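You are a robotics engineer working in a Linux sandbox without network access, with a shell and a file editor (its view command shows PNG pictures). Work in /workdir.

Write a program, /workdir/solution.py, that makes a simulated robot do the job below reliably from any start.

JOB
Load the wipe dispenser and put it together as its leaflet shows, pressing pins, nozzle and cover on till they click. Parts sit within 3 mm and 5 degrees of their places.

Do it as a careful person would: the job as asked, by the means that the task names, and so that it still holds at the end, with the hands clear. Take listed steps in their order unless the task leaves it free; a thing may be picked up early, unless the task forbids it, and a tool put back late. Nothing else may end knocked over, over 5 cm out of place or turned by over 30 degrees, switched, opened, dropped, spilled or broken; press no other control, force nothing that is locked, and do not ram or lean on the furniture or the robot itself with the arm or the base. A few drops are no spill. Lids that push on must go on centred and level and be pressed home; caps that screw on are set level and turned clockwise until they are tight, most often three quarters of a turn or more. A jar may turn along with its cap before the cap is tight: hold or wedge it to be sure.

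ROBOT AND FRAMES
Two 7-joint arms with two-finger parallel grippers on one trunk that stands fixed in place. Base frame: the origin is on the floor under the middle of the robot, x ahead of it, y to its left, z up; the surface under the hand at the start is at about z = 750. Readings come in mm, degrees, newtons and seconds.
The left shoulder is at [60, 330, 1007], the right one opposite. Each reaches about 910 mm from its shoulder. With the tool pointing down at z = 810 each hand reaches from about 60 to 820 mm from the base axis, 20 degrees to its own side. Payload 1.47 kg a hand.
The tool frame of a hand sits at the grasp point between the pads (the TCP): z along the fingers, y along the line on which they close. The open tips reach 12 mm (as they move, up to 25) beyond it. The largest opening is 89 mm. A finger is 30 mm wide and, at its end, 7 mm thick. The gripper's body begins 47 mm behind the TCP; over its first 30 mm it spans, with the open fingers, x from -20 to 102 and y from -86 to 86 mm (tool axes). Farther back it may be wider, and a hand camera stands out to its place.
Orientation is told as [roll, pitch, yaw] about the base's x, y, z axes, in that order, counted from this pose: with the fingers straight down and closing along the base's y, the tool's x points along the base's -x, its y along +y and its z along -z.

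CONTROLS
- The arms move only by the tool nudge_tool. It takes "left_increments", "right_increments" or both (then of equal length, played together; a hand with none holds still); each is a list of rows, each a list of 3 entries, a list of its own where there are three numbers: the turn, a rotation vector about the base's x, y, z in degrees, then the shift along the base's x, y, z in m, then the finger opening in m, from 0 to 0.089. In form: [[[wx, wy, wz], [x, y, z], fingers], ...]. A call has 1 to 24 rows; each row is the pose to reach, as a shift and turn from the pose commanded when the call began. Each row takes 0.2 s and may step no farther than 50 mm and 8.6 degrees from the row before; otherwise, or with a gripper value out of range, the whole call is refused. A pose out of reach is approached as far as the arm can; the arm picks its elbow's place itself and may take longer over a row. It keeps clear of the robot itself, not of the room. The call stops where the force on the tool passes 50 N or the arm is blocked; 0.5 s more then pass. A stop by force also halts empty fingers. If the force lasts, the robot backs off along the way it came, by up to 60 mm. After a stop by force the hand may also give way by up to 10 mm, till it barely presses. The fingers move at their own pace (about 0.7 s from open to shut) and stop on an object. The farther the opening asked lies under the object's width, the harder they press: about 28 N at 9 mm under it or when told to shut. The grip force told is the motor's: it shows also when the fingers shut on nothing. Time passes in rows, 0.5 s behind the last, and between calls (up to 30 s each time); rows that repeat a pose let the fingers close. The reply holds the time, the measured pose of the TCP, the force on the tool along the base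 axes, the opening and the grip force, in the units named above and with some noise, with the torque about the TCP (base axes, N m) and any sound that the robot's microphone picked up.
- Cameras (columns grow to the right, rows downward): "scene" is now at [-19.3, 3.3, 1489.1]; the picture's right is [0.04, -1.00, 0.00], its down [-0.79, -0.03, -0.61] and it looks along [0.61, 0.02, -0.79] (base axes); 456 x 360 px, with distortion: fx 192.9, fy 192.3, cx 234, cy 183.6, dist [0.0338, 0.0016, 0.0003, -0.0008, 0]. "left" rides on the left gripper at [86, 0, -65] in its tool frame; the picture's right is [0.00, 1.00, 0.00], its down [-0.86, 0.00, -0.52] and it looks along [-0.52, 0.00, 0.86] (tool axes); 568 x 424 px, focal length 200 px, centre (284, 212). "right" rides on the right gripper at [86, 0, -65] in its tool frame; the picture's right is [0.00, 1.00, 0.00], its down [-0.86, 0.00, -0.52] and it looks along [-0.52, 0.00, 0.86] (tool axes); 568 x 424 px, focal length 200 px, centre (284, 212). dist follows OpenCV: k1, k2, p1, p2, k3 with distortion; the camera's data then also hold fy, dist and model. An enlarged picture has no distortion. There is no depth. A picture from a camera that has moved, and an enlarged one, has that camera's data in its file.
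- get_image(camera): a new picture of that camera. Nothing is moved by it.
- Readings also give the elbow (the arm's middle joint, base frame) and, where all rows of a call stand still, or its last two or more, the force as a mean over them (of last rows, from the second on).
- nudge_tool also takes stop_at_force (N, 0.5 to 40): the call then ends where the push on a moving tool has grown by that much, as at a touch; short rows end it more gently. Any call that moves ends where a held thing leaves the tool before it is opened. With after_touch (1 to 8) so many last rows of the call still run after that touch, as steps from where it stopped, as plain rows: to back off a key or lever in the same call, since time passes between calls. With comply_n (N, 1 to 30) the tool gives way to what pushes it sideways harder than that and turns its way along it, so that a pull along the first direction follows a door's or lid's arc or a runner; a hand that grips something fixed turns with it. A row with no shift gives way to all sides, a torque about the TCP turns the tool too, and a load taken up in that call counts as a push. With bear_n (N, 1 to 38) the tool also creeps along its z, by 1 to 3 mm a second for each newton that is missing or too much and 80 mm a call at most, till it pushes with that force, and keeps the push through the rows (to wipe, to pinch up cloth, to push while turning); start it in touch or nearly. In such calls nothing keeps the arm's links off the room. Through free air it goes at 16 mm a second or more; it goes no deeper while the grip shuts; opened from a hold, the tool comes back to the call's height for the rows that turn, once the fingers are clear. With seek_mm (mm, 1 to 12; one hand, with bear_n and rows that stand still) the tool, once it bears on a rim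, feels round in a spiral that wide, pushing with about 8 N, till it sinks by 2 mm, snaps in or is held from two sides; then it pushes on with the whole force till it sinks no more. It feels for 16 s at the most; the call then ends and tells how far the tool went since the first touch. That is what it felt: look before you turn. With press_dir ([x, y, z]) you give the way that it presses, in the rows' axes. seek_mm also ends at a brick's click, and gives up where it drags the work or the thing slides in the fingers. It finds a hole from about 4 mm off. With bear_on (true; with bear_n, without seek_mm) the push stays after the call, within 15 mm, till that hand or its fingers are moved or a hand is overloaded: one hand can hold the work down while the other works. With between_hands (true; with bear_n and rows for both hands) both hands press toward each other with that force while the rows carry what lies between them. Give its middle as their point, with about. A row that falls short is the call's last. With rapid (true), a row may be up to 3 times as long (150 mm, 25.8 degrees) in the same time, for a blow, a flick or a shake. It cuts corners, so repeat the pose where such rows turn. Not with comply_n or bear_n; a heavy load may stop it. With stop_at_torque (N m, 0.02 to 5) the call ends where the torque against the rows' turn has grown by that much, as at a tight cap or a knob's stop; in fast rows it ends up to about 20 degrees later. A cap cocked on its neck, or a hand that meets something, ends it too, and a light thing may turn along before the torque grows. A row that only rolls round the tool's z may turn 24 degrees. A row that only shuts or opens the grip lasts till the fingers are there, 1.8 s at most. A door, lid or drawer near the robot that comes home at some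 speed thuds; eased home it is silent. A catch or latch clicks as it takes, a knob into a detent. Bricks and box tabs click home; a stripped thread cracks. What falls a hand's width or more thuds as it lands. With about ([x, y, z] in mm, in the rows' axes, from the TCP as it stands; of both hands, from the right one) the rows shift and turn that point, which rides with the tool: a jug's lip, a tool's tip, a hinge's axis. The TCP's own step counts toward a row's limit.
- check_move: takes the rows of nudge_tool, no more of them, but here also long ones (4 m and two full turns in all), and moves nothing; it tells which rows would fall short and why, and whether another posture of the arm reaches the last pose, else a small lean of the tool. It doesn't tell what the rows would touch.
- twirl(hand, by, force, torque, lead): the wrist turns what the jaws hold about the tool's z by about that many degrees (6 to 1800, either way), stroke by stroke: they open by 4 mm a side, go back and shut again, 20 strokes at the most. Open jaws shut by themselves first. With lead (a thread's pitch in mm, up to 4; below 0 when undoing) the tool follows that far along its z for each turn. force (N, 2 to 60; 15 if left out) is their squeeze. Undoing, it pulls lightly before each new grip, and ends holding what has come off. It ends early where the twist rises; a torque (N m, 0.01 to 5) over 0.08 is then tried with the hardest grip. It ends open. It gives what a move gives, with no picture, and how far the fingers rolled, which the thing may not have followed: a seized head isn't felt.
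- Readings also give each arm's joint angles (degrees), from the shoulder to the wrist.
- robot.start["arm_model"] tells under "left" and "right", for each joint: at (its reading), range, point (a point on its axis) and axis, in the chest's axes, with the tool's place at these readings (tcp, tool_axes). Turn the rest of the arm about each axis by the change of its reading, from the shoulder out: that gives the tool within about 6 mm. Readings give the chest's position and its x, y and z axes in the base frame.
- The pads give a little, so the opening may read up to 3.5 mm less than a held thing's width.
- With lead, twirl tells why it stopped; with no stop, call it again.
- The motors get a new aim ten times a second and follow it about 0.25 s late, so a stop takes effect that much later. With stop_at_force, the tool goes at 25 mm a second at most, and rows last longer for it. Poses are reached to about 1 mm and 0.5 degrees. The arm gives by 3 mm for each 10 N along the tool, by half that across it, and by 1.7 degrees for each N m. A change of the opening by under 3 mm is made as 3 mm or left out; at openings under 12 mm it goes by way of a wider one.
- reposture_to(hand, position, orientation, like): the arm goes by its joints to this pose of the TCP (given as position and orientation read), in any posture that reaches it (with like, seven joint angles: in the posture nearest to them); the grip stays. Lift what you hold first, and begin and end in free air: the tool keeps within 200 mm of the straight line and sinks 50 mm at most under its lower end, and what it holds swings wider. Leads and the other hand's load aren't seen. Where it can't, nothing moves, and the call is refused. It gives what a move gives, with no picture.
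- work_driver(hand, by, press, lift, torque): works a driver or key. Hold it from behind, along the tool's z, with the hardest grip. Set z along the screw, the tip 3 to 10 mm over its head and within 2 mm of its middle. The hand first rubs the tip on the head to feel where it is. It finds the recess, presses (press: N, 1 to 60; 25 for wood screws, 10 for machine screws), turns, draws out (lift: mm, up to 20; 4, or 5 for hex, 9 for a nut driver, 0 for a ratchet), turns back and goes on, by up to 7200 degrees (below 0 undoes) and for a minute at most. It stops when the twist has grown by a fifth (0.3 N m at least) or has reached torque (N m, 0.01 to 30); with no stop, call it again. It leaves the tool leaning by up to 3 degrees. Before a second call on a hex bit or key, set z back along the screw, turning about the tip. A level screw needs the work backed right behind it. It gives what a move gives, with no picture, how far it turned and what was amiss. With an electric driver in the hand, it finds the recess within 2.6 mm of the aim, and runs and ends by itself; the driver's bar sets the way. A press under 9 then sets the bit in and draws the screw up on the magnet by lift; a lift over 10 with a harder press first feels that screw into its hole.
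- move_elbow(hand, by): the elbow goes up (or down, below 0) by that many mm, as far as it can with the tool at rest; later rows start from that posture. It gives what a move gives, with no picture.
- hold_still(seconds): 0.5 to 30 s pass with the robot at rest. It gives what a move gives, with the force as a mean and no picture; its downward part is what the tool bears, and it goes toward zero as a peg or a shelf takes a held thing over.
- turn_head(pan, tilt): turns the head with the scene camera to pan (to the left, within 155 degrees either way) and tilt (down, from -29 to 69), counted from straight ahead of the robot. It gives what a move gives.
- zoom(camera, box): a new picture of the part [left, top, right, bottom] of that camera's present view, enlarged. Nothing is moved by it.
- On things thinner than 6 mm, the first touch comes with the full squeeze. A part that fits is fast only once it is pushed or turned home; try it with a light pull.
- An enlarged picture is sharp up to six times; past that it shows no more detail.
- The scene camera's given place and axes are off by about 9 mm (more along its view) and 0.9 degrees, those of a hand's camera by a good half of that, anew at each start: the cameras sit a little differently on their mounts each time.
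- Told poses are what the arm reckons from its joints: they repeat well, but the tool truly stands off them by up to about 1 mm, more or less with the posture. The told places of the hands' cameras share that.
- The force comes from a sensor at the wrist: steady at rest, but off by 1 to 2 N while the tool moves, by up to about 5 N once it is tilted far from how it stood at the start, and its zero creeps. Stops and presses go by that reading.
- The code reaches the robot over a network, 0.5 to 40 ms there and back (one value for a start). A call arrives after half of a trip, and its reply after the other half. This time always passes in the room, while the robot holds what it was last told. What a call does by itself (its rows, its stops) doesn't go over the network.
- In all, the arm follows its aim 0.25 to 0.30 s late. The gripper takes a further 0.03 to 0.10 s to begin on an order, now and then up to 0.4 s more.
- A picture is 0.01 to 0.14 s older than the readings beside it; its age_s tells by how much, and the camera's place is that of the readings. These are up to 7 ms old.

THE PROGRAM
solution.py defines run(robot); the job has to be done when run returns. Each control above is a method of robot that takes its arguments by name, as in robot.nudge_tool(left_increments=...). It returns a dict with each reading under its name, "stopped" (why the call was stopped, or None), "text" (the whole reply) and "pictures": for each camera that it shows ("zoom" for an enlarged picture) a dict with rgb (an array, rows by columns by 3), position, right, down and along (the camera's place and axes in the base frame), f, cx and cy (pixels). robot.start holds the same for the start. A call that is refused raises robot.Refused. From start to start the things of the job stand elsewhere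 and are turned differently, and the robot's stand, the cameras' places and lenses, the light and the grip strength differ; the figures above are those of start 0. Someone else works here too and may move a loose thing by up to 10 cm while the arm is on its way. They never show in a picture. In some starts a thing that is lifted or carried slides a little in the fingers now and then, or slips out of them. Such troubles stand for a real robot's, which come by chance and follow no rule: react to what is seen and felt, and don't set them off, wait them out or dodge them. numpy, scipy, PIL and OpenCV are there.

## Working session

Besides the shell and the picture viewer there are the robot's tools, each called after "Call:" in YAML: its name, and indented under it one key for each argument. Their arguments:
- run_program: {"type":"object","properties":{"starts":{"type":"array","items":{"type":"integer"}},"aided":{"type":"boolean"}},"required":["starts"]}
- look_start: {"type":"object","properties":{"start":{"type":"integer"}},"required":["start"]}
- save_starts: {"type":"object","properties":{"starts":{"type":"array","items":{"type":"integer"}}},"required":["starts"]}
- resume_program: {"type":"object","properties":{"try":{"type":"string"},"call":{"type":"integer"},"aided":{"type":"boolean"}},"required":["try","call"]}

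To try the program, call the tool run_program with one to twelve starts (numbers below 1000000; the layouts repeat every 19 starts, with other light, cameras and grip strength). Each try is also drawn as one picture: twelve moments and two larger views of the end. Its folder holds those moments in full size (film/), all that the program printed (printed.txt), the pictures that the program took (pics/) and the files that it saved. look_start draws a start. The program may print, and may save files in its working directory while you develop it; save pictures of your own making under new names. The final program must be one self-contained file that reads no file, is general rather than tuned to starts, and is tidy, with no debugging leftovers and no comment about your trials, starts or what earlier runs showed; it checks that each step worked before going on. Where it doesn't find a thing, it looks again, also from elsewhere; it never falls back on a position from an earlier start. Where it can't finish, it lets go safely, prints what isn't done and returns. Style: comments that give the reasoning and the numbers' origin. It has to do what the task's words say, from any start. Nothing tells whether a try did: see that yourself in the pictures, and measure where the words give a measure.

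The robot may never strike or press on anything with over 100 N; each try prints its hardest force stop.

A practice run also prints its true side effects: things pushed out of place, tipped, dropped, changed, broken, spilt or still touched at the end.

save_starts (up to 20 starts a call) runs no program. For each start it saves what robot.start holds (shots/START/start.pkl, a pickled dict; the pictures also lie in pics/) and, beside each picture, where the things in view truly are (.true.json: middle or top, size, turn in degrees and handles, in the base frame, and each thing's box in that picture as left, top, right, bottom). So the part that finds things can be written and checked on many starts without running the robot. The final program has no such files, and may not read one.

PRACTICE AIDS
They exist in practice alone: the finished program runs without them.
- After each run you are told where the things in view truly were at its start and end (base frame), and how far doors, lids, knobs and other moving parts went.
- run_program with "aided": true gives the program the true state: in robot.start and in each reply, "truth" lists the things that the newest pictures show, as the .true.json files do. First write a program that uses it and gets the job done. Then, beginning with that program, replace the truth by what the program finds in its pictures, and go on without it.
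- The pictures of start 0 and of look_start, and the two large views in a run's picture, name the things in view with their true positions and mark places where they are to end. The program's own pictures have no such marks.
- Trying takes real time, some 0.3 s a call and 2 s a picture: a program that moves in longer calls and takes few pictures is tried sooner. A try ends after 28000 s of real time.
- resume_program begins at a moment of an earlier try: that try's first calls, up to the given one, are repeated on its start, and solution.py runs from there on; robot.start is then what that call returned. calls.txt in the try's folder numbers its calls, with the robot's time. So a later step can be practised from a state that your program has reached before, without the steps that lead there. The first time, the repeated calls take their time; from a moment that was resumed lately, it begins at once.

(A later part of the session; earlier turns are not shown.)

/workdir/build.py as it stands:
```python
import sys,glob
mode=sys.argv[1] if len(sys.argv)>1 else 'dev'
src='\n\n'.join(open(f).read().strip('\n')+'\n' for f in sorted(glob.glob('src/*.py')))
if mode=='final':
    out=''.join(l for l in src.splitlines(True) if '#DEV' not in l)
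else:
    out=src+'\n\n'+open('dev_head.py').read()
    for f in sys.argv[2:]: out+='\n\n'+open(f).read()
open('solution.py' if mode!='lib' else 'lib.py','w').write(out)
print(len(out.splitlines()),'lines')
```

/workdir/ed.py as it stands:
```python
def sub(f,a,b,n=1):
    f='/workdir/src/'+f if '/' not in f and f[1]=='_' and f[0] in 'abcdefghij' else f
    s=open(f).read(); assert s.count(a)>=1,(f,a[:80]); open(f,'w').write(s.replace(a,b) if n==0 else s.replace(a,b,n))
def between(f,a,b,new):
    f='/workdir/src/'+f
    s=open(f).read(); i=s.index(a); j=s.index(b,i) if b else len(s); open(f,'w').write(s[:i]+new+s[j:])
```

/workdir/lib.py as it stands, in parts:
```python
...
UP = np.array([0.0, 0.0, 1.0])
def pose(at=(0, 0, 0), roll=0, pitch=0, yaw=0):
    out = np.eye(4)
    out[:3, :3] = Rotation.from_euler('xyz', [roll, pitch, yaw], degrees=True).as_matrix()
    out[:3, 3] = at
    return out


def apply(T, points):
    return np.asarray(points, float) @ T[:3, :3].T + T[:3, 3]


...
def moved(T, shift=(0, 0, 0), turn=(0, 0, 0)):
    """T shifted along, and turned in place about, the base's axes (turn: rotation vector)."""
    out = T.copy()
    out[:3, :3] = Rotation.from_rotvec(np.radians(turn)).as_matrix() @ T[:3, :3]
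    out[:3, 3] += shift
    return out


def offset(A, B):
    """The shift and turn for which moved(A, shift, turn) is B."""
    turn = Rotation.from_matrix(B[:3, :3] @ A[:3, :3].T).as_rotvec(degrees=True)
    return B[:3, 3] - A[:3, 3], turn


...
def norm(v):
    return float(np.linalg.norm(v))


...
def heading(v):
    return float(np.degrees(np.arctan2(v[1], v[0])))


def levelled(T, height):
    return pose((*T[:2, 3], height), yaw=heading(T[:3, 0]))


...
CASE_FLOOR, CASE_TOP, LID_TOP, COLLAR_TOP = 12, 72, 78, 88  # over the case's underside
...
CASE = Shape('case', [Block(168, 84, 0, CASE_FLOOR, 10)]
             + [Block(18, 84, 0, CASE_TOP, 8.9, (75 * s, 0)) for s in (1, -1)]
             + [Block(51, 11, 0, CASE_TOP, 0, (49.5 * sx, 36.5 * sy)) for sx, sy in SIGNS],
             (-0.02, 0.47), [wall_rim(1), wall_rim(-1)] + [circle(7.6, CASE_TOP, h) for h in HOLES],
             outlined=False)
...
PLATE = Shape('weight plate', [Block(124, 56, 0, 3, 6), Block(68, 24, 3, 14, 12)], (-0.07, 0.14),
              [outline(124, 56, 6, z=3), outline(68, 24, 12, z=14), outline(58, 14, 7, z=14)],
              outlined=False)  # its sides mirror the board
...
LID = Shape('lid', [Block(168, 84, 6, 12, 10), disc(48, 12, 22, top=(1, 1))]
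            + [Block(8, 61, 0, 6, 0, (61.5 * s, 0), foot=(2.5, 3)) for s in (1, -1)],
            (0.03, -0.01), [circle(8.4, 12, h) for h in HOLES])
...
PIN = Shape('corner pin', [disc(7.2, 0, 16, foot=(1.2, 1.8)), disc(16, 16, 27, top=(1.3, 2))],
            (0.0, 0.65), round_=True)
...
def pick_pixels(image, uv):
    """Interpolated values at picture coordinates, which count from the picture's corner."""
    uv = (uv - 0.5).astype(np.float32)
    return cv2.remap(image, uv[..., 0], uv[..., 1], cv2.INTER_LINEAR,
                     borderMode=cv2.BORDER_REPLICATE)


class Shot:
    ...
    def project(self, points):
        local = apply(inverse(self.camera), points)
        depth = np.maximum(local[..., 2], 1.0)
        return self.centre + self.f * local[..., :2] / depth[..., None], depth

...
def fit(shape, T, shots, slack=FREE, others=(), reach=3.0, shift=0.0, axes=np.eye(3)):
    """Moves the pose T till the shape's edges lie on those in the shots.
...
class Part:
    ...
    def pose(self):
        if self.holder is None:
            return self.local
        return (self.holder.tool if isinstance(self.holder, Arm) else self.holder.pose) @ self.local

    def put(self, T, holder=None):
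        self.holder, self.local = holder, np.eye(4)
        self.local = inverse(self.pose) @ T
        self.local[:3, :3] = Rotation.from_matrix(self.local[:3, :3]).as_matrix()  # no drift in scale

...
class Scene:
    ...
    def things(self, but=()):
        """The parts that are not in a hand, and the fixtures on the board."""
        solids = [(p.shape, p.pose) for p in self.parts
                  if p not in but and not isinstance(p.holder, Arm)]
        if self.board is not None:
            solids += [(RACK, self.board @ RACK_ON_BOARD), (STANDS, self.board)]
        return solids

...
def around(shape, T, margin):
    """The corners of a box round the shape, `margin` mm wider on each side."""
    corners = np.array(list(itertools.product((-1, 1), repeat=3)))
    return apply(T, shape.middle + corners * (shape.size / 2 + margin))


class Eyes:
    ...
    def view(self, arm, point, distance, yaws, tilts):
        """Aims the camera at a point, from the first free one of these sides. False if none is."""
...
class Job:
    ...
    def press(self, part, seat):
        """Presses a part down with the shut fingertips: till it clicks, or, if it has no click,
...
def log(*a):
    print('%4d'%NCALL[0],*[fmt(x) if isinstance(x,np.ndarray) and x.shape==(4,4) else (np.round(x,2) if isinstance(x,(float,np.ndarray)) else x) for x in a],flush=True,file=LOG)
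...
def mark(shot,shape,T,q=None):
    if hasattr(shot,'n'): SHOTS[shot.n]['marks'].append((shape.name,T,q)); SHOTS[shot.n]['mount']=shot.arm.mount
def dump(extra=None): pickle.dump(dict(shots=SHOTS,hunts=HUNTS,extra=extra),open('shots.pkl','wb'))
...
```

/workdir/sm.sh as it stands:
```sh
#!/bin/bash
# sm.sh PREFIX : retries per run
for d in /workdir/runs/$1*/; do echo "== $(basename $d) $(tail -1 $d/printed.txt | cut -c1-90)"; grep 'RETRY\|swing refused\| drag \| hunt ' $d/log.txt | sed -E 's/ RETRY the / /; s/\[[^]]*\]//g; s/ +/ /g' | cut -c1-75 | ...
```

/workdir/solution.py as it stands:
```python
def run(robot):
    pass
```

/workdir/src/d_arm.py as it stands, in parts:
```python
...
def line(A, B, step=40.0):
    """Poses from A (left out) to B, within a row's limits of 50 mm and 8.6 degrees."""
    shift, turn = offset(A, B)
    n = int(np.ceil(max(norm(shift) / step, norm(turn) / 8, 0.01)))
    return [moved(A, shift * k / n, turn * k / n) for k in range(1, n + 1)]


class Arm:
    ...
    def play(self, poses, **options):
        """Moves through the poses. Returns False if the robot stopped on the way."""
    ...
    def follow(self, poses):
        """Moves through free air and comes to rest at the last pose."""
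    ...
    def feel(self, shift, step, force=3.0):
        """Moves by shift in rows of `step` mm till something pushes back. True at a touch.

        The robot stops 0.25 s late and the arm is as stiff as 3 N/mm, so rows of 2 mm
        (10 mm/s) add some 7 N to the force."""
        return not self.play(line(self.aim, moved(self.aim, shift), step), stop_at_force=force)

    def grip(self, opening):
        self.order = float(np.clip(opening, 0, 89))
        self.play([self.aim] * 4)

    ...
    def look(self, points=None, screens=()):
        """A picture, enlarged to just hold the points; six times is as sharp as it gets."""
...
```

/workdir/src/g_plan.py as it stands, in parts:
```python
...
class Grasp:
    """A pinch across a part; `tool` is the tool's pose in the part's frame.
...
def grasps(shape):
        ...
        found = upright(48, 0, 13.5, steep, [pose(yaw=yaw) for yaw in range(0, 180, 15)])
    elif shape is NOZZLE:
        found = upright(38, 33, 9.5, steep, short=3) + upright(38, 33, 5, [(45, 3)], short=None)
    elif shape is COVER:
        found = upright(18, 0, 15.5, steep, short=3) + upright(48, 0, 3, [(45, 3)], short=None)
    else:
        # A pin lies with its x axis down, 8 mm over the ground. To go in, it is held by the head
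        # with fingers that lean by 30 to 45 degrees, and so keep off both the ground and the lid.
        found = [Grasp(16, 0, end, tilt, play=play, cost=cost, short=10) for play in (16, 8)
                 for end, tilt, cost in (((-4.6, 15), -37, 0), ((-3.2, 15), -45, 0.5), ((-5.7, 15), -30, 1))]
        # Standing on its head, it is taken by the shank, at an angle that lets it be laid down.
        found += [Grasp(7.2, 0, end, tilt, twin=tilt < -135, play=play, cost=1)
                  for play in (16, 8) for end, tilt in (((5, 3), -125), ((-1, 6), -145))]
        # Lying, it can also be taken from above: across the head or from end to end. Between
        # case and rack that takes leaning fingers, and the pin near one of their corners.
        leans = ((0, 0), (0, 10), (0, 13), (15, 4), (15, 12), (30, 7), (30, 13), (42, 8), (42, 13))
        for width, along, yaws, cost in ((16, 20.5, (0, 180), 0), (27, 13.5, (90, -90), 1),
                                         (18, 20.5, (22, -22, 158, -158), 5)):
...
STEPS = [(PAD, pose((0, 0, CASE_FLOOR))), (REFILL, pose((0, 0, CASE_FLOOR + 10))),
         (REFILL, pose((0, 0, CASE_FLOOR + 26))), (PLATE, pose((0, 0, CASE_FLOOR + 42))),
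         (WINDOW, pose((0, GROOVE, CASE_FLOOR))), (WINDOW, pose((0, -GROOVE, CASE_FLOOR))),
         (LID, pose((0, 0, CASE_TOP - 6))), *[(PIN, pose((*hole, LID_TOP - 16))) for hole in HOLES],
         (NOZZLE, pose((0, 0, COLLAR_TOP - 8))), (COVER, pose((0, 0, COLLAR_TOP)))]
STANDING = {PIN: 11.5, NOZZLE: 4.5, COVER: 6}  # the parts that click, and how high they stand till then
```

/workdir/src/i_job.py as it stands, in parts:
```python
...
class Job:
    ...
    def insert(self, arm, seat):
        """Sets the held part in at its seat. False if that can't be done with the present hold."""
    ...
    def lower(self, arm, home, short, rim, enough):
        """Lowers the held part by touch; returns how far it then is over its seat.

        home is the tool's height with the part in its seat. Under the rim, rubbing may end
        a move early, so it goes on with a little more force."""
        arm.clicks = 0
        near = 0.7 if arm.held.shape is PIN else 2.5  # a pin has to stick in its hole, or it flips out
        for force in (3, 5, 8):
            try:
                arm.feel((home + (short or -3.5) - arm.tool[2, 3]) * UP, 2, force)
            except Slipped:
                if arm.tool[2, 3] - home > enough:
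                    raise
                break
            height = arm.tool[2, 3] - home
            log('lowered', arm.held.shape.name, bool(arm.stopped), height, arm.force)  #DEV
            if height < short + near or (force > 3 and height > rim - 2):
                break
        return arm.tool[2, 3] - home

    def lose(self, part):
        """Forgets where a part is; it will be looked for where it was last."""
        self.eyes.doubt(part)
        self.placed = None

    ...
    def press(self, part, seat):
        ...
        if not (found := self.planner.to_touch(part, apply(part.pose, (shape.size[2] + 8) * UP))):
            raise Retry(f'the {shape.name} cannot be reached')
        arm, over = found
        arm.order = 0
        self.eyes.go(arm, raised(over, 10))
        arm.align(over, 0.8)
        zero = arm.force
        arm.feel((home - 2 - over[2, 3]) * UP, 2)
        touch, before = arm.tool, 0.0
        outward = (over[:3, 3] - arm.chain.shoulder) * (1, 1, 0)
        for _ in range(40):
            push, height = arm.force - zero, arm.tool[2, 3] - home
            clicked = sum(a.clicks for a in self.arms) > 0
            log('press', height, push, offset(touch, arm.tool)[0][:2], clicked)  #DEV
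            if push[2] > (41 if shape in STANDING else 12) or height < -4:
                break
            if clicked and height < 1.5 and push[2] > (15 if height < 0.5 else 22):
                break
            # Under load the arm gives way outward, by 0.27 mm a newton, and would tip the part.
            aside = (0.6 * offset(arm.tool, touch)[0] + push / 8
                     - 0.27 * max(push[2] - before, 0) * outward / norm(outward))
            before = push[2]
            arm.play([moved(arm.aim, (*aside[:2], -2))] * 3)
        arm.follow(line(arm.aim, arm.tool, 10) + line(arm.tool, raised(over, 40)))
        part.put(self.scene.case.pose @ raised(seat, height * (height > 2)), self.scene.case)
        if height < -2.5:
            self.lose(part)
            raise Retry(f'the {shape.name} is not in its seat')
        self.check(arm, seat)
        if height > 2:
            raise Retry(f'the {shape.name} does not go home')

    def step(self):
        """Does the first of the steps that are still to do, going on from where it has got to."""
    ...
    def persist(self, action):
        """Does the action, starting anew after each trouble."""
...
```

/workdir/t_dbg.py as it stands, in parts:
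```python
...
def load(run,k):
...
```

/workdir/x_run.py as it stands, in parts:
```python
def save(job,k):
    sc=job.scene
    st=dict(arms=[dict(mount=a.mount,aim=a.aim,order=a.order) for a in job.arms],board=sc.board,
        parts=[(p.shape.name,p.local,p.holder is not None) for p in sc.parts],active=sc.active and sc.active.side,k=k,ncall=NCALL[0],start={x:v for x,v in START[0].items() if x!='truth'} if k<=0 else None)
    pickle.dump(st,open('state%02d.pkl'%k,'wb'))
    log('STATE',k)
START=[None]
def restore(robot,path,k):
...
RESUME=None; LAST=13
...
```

```bash
cd /workdir; cat > /tmp/e.py <<'EOF'
import sys; sys.path.insert(0,'/workdir')
from ed import *
sub('g_plan.py','''        found = [Grasp(16, 0, end, tilt, play=play, cost=cost, short=10) for play in (16, 8)
                 for end, tilt, cost in (((-4.6, 15), -37, 0), ((-3.2, 15), -45, 0.5), ((-5.7, 15), -30, 1))]''',
'''        found = [Grasp(16, 0, end, tilt, play=play, cost=cost, short=8.5) for play in (16, 8)
                 for end, tilt, cost in (((-3.9, 16), -37, 0), ((-2.5, 17.6), -45, 1), ((-5, 15.3), -30, 0.5))]''')
sub('d_arm.py','''    def grip(self, opening):''','''    def bear_down(self, zero):
        """Presses harder and harder, by some 2.3 N a step, and yields the push before each step.

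        zero: the force reading in free air. Sideways forces are let off as they come."""
        touch, before = self.tool, 0.0
        outward = (touch[:3, 3] - self.chain.shoulder) * (1, 1, 0)
        for _ in range(40):
            push = self.force - zero
            log('press', self.tool[2, 3], push, offset(touch, self.tool)[0][:2], self.clicks > 0)  #DEV
            yield push[2]
            # Under load the arm gives way outward, by 0.27 mm a newton, and would tip the part.
            aside = (0.6 * offset(self.tool, touch)[0] + push / 8
                     - 0.27 * max(push[2] - before, 0) * outward / norm(outward))
            before = push[2]
            self.play([moved(self.aim, (*aside[:2], -2))] * 3)

    def grip(self, opening):''')
between('i_job.py','''        arm.clicks = 0
        near = 0.7''','''    def lose(self''','''        arm.clicks, zero, shape = 0, arm.force, arm.held.shape
        for force in (3, 5, 8):
            try:
                arm.feel((home + (short or -3.5) - arm.tool[2, 3]) * UP, 2, force)
            except Slipped:
                if arm.tool[2, 3] - home > enough:
                    raise
                return arm.tool[2, 3] - home
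            height = arm.tool[2, 3] - home
            log('lowered', arm.held.shape.name, bool(arm.stopped), height, arm.force)  #DEV
            if height < (enough if shape is PIN else short + 2.5) or (force > 3 and height > rim - 2):
                break
        # A pin that merely stands in its hole may topple out. It takes 6 to 10 N to make it stick.
        if shape is PIN and height < enough:
            for push in arm.bear_down(zero):
                if push > 13 or arm.tool[2, 3] - home < short + 0.7:
                    break
            height = arm.tool[2, 3] - home
            log('stuck', height, push)  #DEV
            arm.play([arm.tool] * 2)
        return height

''')
between('i_job.py','''        touch, before = arm.tool, 0.0
        outward''','''        arm.follow(line(arm.aim, arm.tool, 10)''','''        for push in arm.bear_down(zero):
            height, clicked = arm.tool[2, 3] - home, any(a.clicks for a in self.arms)
            if push > (41 if shape in STANDING else 12) or height < -4:
                break
            if clicked and height < 1.5 and push > (15 if height < 0.5 else 22):
                break
''')
EOF
python3 /tmp/e.py; grep -n "STANDING" src/*.py | cut -c1-150
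cat > x_jolt.py <<'EOF'
STEPS[:]=[STEPS[0],STEPS[1],(PLATE,pose((0,0,CASE_FLOOR+26))),STEPS[6],*STEPS[7:11]]
def measure(job,arm=None):
    sc,eyes=job.scene,job.eyes
    plate=next(p for p in sc.parts if p.shape is PLATE); arm=arm or sc.arms[0]
    assert eyes.view(arm,apply(sc.case.pose,(0,0,50)),170,(0,),(-42,-38))
    s=arm.look(around(LID,sc.lid.pose,8)); L,a=fit(LID,sc.lid.pose,[s],(5,5,.3,.1,.1,3),sc.things([sc.lid,sc.case]),shift=4); mark(s,LID,L,a)
    s=arm.look(apply(sc.case.pose,[(-35,-42,30),(35,-42,75),(35,12,30)])); P,b=fit(PLATE,plate.pose,[s],(5,5,.1,.1,.1,.1),[(CASE,sc.case.pose),(LID,L)],shift=3); mark(s,PLATE,P,b)
    sc.case.put(levelled(L,sc.case.pose[2,3]) @ pose(yaw=-heading(sc.lid.local[:3,0])))
    return np.r_[L[:2,3],heading(L[:3,0]),P[:2,3]-L[:2,3],a,b]
def run(robot):
    job=None
    try:
        if RESUME: job=restore(robot,*RESUME); trial(job)
        else:
            START[0]=robot.start; job=Job(robot)
            job.persist(job.eyes.prepare); save(job,-1); job.persist(job.secure); save(job,0)
            job.press=lambda *a: None
            while job.todo: job.persist(job.step)
            print(measure(job).round(2)); save(job,8)
        print('DONE')
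    except Exception as e: traceback.print_exc(file=LOG); print('FAILED',repr(e)[:100])
    dump()
EOF
python3 build.py dev x_run.py x_jolt.py
```

```text
src/g_plan.py:270:STANDING = {PIN: 11.5, NOZZLE: 4.5, COVER: 6}  # the parts that click, and how high they stand till then
src/h_eyes.py:221:            T = scene.case.pose @ raised(seat, STANDING.get(shape, 0))
src/i_job.py:12:    if shape in STANDING:
src/i_job.py:13:        return norm(shift[:2]) < 2.5 and lean < 10 and shift[2] < STANDING[shape] + 3
src/i_job.py:227:            if shape in (WINDOW, *STANDING):
src/i_job.py:234:                stands = shape in STANDING or (shape is WINDOW and height > 2)
src/i_job.py:309:            if push > (41 if shape in STANDING else 12) or height < -4:
src/i_job.py:340:                if shape in (WINDOW, *STANDING):  # it is pressed where it stands
src/i_job.py:346:        if shape in STANDING or (shape is WINDOW and self.placed.local[2, 3] > seat[2, 3] + 1):
2184 lines
```

Call:
run_program:
  starts: [45,82]

```text
start 45: the program ran to its end; ended at 163 s after 100 calls; force stops 0; side effects: wd pin0 is still touched; wd nozzle is still touched; picture: runs/034_start45/film.png
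truly, at the start (base frame, mm): moisture pad middle [560.0, 225.0, 775.0], turned -90.0 degrees; wipe refill middle [478.0, 178.0, 770.0], turned 102.0 degrees; wipe refill middle [340.0, 296.0, 770.0], turned 66.0 degrees; weight plate middle [353.0, 41.0, 769.0], turned -132.0 degrees; side window middle [455.0, 376.0, 792.0], turned 0.0 degrees; side window middle [455.0, 336.0, 792.0], turned 0.0 degrees; dispenser lid middle [550.0, -215.0, 773.0], turned -90.0 degrees; corner pin middle [463.0, -372.0, 770.0], turned 60.0 degrees; corner pin middle [335.0, -268.0, 770.0], turned -142.0 degrees; corner pin middle [375.0, -89.0, 770.0], turned 131.0 degrees; corner pin middle [315.0, -227.0, 770.0], turned 102.0 degrees; nozzle middle [390.0, -168.0, 770.0], turned 45.0 degrees; nozzle cover middle [404.0, -372.0, 775.0], turned -7.0 degrees; dispenser case middle [500.0, 10.0, 798.0], turned -90.0 degrees; dispenser parts board middle [455.0, 10.0, 764.0], turned -90.0 degrees; dispenser leaflet middle [721.0, 50.0, 883.0], turned -90.0 degrees
truly, at the end (base frame, mm): moisture pad middle [560.0, 225.0, 775.0], turned -90.0 degrees; wipe refill middle [478.0, 178.0, 770.0], turned 102.0 degrees; wipe refill middle [340.0, 296.0, 770.0], turned 66.0 degrees; weight plate middle [353.0, 41.0, 769.0], turned -132.0 degrees; side window middle [455.0, 375.0, 792.0], turned 0.0 degrees; side window middle [455.0, 335.0, 792.0], turned 0.0 degrees; dispenser lid middle [550.0, -215.0, 773.0], turned -90.0 degrees; corner pin middle [369.0, -189.0, 788.0], turned 123.0 degrees; corner pin middle [336.0, -269.0, 770.0], turned -53.0 degrees; corner pin middle [373.0, -90.0, 770.0], turned -139.0 degrees; corner pin middle [312.0, -227.0, 770.0], turned -168.0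 degrees; nozzle middle [390.0, -168.0, 770.0], turned 45.0 degrees; nozzle cover middle [404.0, -372.0, 775.0], turned -7.0 degrees; dispenser parts board middle [455.0, 10.0, 764.0], turned -90.0 degrees; dispenser case middle [500.0, 10.0, 798.0], turned -90.0 degrees; wet wipe middle [728.0, -236.0, 759.0], its own corners [[740.0, -217.0, 756.0], [775.0, -195.0, 753.0], [680.0, -283.0, 772.0], [688.0, -295.0, 750.0]], 27% lying open
FAILED Retry('something lies where the corner pin was to go')

start 82: the program ran to its end; ended at 478 s after 320 calls; force stops 0; side effects: none; picture: runs/034_start82/film.png
truly, at the start (base frame, mm): moisture pad middle [660.0, 175.0, 775.0], turned -90.0 degrees; wipe refill middle [560.0, 175.0, 770.0], turned -90.0 degrees; wipe refill middle [451.0, 75.0, 770.0], turned -158.0 degrees; weight plate middle [437.0, -77.0, 769.0], turned -153.0 degrees; side window middle [555.0, 326.0, 792.0], turned 0.0 degrees; side window middle [555.0, 286.0, 792.0], turned 0.0 degrees; dispenser lid middle [649.0, -365.0, 773.0], turned 178.0 degrees; corner pin middle [600.0, 88.0, 770.0], turned -54.0 degrees; corner pin middle [504.0, -196.0, 770.0], turned 148.0 degrees; corner pin middle [437.0, -239.0, 770.0], turned -33.0 degrees; corner pin middle [523.0, -372.0, 770.0], turned 94.0 degrees; nozzle middle [405.0, -186.0, 770.0], turned -147.0 degrees; nozzle cover middle [451.0, -357.0, 775.0], turned 82.0 degrees; dispenser case middle [600.0, -40.0, 798.0], turned -90.0 degrees; dispenser parts board middle [555.0, -40.0, 764.0], turned -90.0 degrees
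truly, at the end (base frame, mm): moisture pad middle [601.0, -41.0, 779.0], turned 90.0 degrees; wipe refill middle [600.0, -41.0, 792.0], turned 90.0 degrees; wipe refill middle [451.0, 75.0, 770.0], turned -158.0 degrees; weight plate middle [600.0, -41.0, 807.0], turned -90.0 degrees; side window middle [555.0, 325.0, 792.0], turned 0.0 degrees; side window middle [555.0, 285.0, 792.0], turned 0.0 degrees; dispenser lid middle [600.0, -41.0, 839.0], turned -90.0 degrees; corner pin middle [628.0, 35.0, 844.0], turned 72.0 degrees; corner pin middle [571.0, 33.0, 848.0], turned -71.0 degrees; corner pin middle [629.0, -116.0, 844.0], turned -91.0 degrees; corner pin middle [571.0, -116.0, 845.0], turned -151.0 degrees; nozzle middle [405.0, -186.0, 770.0], turned -147.0 degrees; nozzle cover middle [451.0, -357.0, 775.0], turned 82.0 degrees; dispenser case middle [600.0, -41.0, 798.0], turned -90.0 degrees; dispenser parts board middle [555.0, -40.0, 764.0], turned -90.0 degrees; dispenser leaflet middle [821.0, 0.0, 883.0], turned -90.0 degrees
truly, parts that move: navy bottle lid turns from 0 (shut) to 150 (open) degrees: -0 at the start, -0 to -0 on the way, -0 at the end
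[ 6.0234e+02 -3.9670e+01 -8.9860e+01 -1.2900e+00 -1.4600e+00  4.3000e-01
  0.0000e+00]
DONE
```

```bash
cd /workdir; ./sm.sh 034_start82; grep "stuck\|lowered corner\|press\|in case" runs/034_start82/log.txt | tail -48 | cut -c1-100; python3 build.py lib; python3 vw.py 034_start82 -2: 2 1
```

```text
== 034_start82 DONE

  78 in case [0.2 1.0 10.9 | -0.7 -0.9 179.9] 0.91
 100 in case [0.1 0.4 21.7 | -0.1 -0.4 -179.8] 0.99
 121 in case [0.3 0.1 37.6 | -0.1 0.0 -179.8] 0.88
 145 in case [-0.1 0.0 66.1 | 0.3 -0.0 0.0] 1.0
 164 lowered corner pin True 11.74 [0.8 0.  0.5]
 164 press 870.4 [0.41 0.09 0.16] [0. 0.] False
 165 press 870.4 [-1.   -0.49  3.14] [0. 0.] False
 166 press 870.0 [-0.21  0.51  5.3 ] [-0.1 -0.2] False
 167 press 869.7 [-0.43  0.3   6.81] [ 0.1 -0.1] False
 168 press 869.0 [-0.1   0.11  8.78] [-0.4  0. ] False
 169 press 866.8 [-0.48  0.07 10.05] [-0.4  0.1] False
 169 stuck 8.14 10.05
 173 in case [75.9 28.6 69.4 | 0.1 -0.1 -165.0] 0.99
 211 lowered corner pin True 12.16 [ 0.9 -0.6  0.1]
 211 press 871.3 [ 0.13 -0.4   0.19] [0. 0.] False
 212 press 870.8 [-0.77  0.34  2.79] [ 0.  -0.1] False
 213 press 870.6 [ 0.62 -0.7   3.61] [0.1 0. ] False
 214 press 869.9 [ 0.24 -0.28  5.08] [0. 0.] False
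 215 press 866.2 [ 1.24 -0.68  3.88] [ 0.  -0.2] False
 215 stuck 7.06 3.88
 219 in case [74.9 -28.7 69.1 | 0.4 -0.1 105.0] 1.0
 259 lowered corner pin True 11.18 [ 1.1 -0.4 -0.3]
 259 press 871.3 [0.71 0.01 0.12] [0. 0.] False
 260 press 871.2 [-0.28  0.49  2.3 ] [0.1 0. ] False
 261 press 870.7 [-1.32  1.09  5.16] [0.1 0.3] False
 262 press 870.2 [-0.28  0.79  6.52] [-0.1  0.5] False
 263 press 866.5 [0.32 0.19 4.52] [-0.2  0.2] False
 263 stuck 6.38 4.52
 267 in case [-75.0 28.4 68.5 | 0.1 -1.0 -15.0] 0.99
 304 lowered corner pin True 11.29 [ 1.3 -0.2 -0.1]
 304 press 870.9 [ 0.54  0.11 -0.33] [0. 0.] False
 305 press 870.8 [-0.87 -1.06  2.99] [0.1 0. ] False
 306 press 870.7 [ 0.26 -0.85  4.24] [ 0.  -0.1] False
 307 press 870.0 [0.52 0.11 5.99] [-0.2 -0.1] False
 308 press 869.3 [-0.29 -0.56  8.62] [-0.1  0. ] False
 309 press 869.3 [ 0.4  -0.68 10.8 ] [-0.1 -0.1] False
 310 press 869.3 [ 0.23  0.13 13.13] [-0.2 -0.1] False
 310 stuck 9.69 13.13
 314 in case [-75.3 -29.0 72.0 | -0.3 -1.3 -150.0] 1.0
2119 lines
```

View /workdir/pics/m1.png

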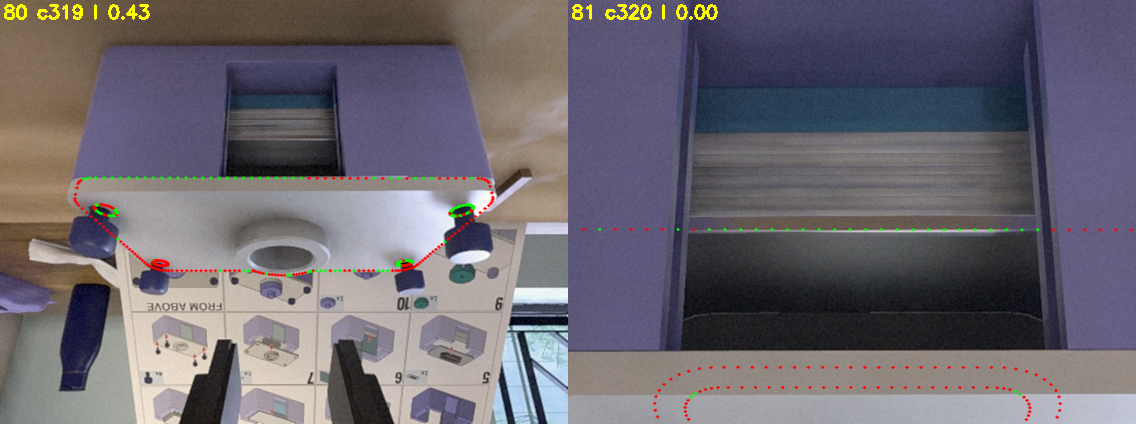

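```bash
cd /workdir; python3 - <<'EOF'
s=open('x_jolt.py').read()
i=s.index('def measure'); j=s.index('def run')
s=s[:i]+'''def face(s,T,y,xs,zs):
    g=np.stack(np.meshgrid(xs,[y],zs,indexing='ij'),-1)[:,0].transpose(1,0,2)
    return pick_pixels(s.rgb,s.project(apply(T,g))[0]).astype(np.float32)
def measure(job,first=[]):
    sc,eyes=job.scene,job.eyes; arm=sc.arms[0]
    if not first: first.append(sc.case.pose)
    C=first[0]
    assert eyes.view(arm,apply(C,(0,0,50)),170,(0,),(-42,-38))
    ss=[arm.look(apply(C,[(-30,-42,15),(30,-42,15),(30,-28,45)])) for _ in range(2)]
    return [np.mean([face(s,C,y,np.arange(-32,32,.1),np.arange(*z,.1)) for s in ss],0) for y,z in((-42,(15,40)),(-28,(22,42)))]
def trial(job):
    sc=job.scene; M=[measure(job)]; g=np.random.default_rng()
    pins=[p for p in sc.parts if p.shape is PIN and p.holder]
    job.check=lambda *a:None
    for p,(_,seat) in zip(pins,STEPS[4:]):
        sc.active=sc.active; job.placed=p
        variant(job,p,seat,g)
        for a in job.arms: a.clicks=0
        M.append(measure(job))
    pickle.dump(M,open('M.pkl','wb'))
def variant(job,p,seat,g): job.press(p,seat)
'''+s[j:]
s=s.replace("print(measure(job).round(2)); ","")
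open('x_jolt.py','w').write(s)
EOF
echo "RESUME=('/workdir/runs/034_start82',8)" > /tmp/r.py; python3 build.py dev x_run.py x_jolt.py /tmp/r.py; tail -1 runs/034_start82/calls.txt
```

```text
2200 lines
320 478.2 s zoom
```

Call:
resume_program:
  try: "034_start82"
  call: 320

```text
start 82: the program ran to its end; ended at 598 s after 98 calls; force stops 0; side effects: none; picture: runs/035_start82/film.png
truly, at the start (base frame, mm): moisture pad middle [660.0, 175.0, 775.0], turned -90.0 degrees; wipe refill middle [560.0, 175.0, 770.0], turned -90.0 degrees; wipe refill middle [451.0, 75.0, 770.0], turned -158.0 degrees; weight plate middle [437.0, -77.0, 769.0], turned -153.0 degrees; side window middle [555.0, 326.0, 792.0], turned 0.0 degrees; side window middle [555.0, 286.0, 792.0], turned 0.0 degrees; dispenser lid middle [649.0, -365.0, 773.0], turned 178.0 degrees; corner pin middle [600.0, 88.0, 770.0], turned -54.0 degrees; corner pin middle [504.0, -196.0, 770.0], turned 148.0 degrees; corner pin middle [437.0, -239.0, 770.0], turned -33.0 degrees; corner pin middle [523.0, -372.0, 770.0], turned 94.0 degrees; nozzle middle [405.0, -186.0, 770.0], turned -147.0 degrees; nozzle cover middle [451.0, -357.0, 775.0], turned 82.0 degrees; dispenser case middle [600.0, -40.0, 798.0], turned -90.0 degrees; dispenser parts board middle [555.0, -40.0, 764.0], turned -90.0 degrees
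truly, at the end (base frame, mm): moisture pad middle [601.0, -41.0, 779.0], turned 90.0 degrees; wipe refill middle [600.0, -41.0, 792.0], turned 90.0 degrees; wipe refill middle [451.0, 75.0, 770.0], turned -158.0 degrees; weight plate middle [600.0, -41.0, 807.0], turned -90.0 degrees; side window middle [555.0, 325.0, 792.0], turned 0.0 degrees; side window middle [555.0, 285.0, 792.0], turned 0.0 degrees; dispenser lid middle [600.0, -41.0, 839.0], turned -90.0 degrees; corner pin middle [628.0, 34.0, 837.0], turned 72.0 degrees; corner pin middle [570.0, 34.0, 838.0], turned -71.0 degrees; corner pin middle [629.0, -116.0, 838.0], turned -91.0 degrees; corner pin middle [571.0, -116.0, 838.0], turned -151.0 degrees; nozzle middle [405.0, -186.0, 770.0], turned -147.0 degrees; nozzle cover middle [451.0, -357.0, 775.0], turned 82.0 degrees; dispenser case middle [600.0, -41.0, 798.0], turned -90.0 degrees; dispenser parts board middle [555.0, -40.0, 764.0], turned -90.0 degrees; dispenser leaflet middle [821.0, 0.0, 883.0], turned -90.0 degrees
truly, parts that move: navy bottle lid turns from 0 (shut) to 150 (open) degrees: -0 at the start, -0 to -0 on the way, -0 at the end
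DONE
```

```bash
cd /workdir; cat > t_M.py <<'EOF'
import pickle,sys,glob,numpy as np,cv2,re
from scipy.ndimage import gaussian_filter,gaussian_filter1d,shift as sh
def best(a,b,cols):
    out=[]
    ds=np.arange(-35,36)
    for d in ds:
        x=a[:,cols]; y=b[:,cols+d]; x=x-x.mean(1,keepdims=True); y=y-y.mean(1,keepdims=True)
        out.append((x*y).sum()/np.sqrt((x*x).sum()*(y*y).sum()))
    k=int(np.argmax(out)); return ds[k]*0.1,out[k]
def prep(im,hp):
    g=gaussian_filter(np.log(im.mean(2)+4),(3,3)); return gaussian_filter1d(g,hp,axis=1,order=1)
for d in sorted(sum([glob.glob(f'runs/{p}*') for p in sys.argv[1:]],[])):
    M=pickle.load(open(d+'/M.pkl','rb')); o=[]
    for (c0,r0),(c1,r1) in zip(M,M[1:]):
        dc,qc=best(prep(c0,2).mean(0,keepdims=True),prep(c1,2).mean(0,keepdims=True),np.r_[40:90,550:600])
        # vertical alignment of the streaks first
        p0,p1=[gaussian_filter1d(r[:,130:510].mean((1,2)),2,order=1) for r in (r0,r1)]
        dz=max(range(-25,26),key=lambda k:(p0[30:-30]*p1[30+k:len(p1)-30+k]).sum())
        dr,qr=best(prep(r0,5)[35:-35],prep(r1,5)[35+dz:len(r1)-35+dz],np.r_[150:490])
        o.append('case %+.1f rel %+.1f (q%.2f) dz %+.1f'%(dc,dr-dc,qr,dz*.1))
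    print(d[5:8],' | '.join(o))
    if len(sys.argv)==2: cv2.imwrite('pics/m1.png',np.vstack([np.clip(r[...,::-1]*1.6,0,255) for c,r in M]).astype(np.uint8))
EOF
python3 t_M.py 035; grep "True$" runs/035_start82/log.txt -B2 | grep press | cut -c1-80
```

```text
035 case +0.1 rel -0.4 (q0.71) dz -0.3 | case +0.3 rel -3.8 (q0.74) dz +0.3 | case -0.1 rel -3.4 (q0.76) dz -0.2 | case +0.1 rel -0.5 (q0.71) dz +0.1
 337 press 879.0 [-0.91  1.76 16.62] [-0.3  0.3] False
 338 press 875.3 [ 0.43 -0.49 13.48] [-0.5  0.5] True
 339 press 875.3 [-0.47  1.26 15.8 ] [-0.4  0.3] True
 340 press 875.2 [-1.49  1.31 18.25] [-0.4  0.3] True
 341 press 875.2 [-2.74  2.34 20.81] [-0.4  0.3] True
 342 press 875.2 [-1.43  1.   22.4 ] [-0.5  0.4] True
 365 press 879.4 [-0.44  1.11 24.98] [-0.2  0.3] False
 366 press 875.4 [-0.34  1.58 22.84] [-0.7  0.3] True
 388 press 879.7 [-1.62  2.53 19.72] [-0.8  0.7] False
 389 press 875.3 [-1.55  2.22 17.55] [-1.1  1.3] True
 390 press 875.3 [-3.98  4.61 20.71] [-1.   1.2] True
 391 press 875.2 [-5.25  4.45 23.55] [-1.   1.3] True
 409 press 879.3 [-0.78  0.55 17.5 ] [-0.7  0.3] False
 410 press 875.3 [-1.17  0.27 15.67] [-0.4  0.1] True
 411 press 875.2 [-2.49  0.93 18.45] [-0.4  0.1] True
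 412 press 875.2 [-1.55  0.85 20.59] [-0.4  0.1] True
 413 press 875.1 [-2.86  1.49 23.2 ] [-0.4  0. ] True
```

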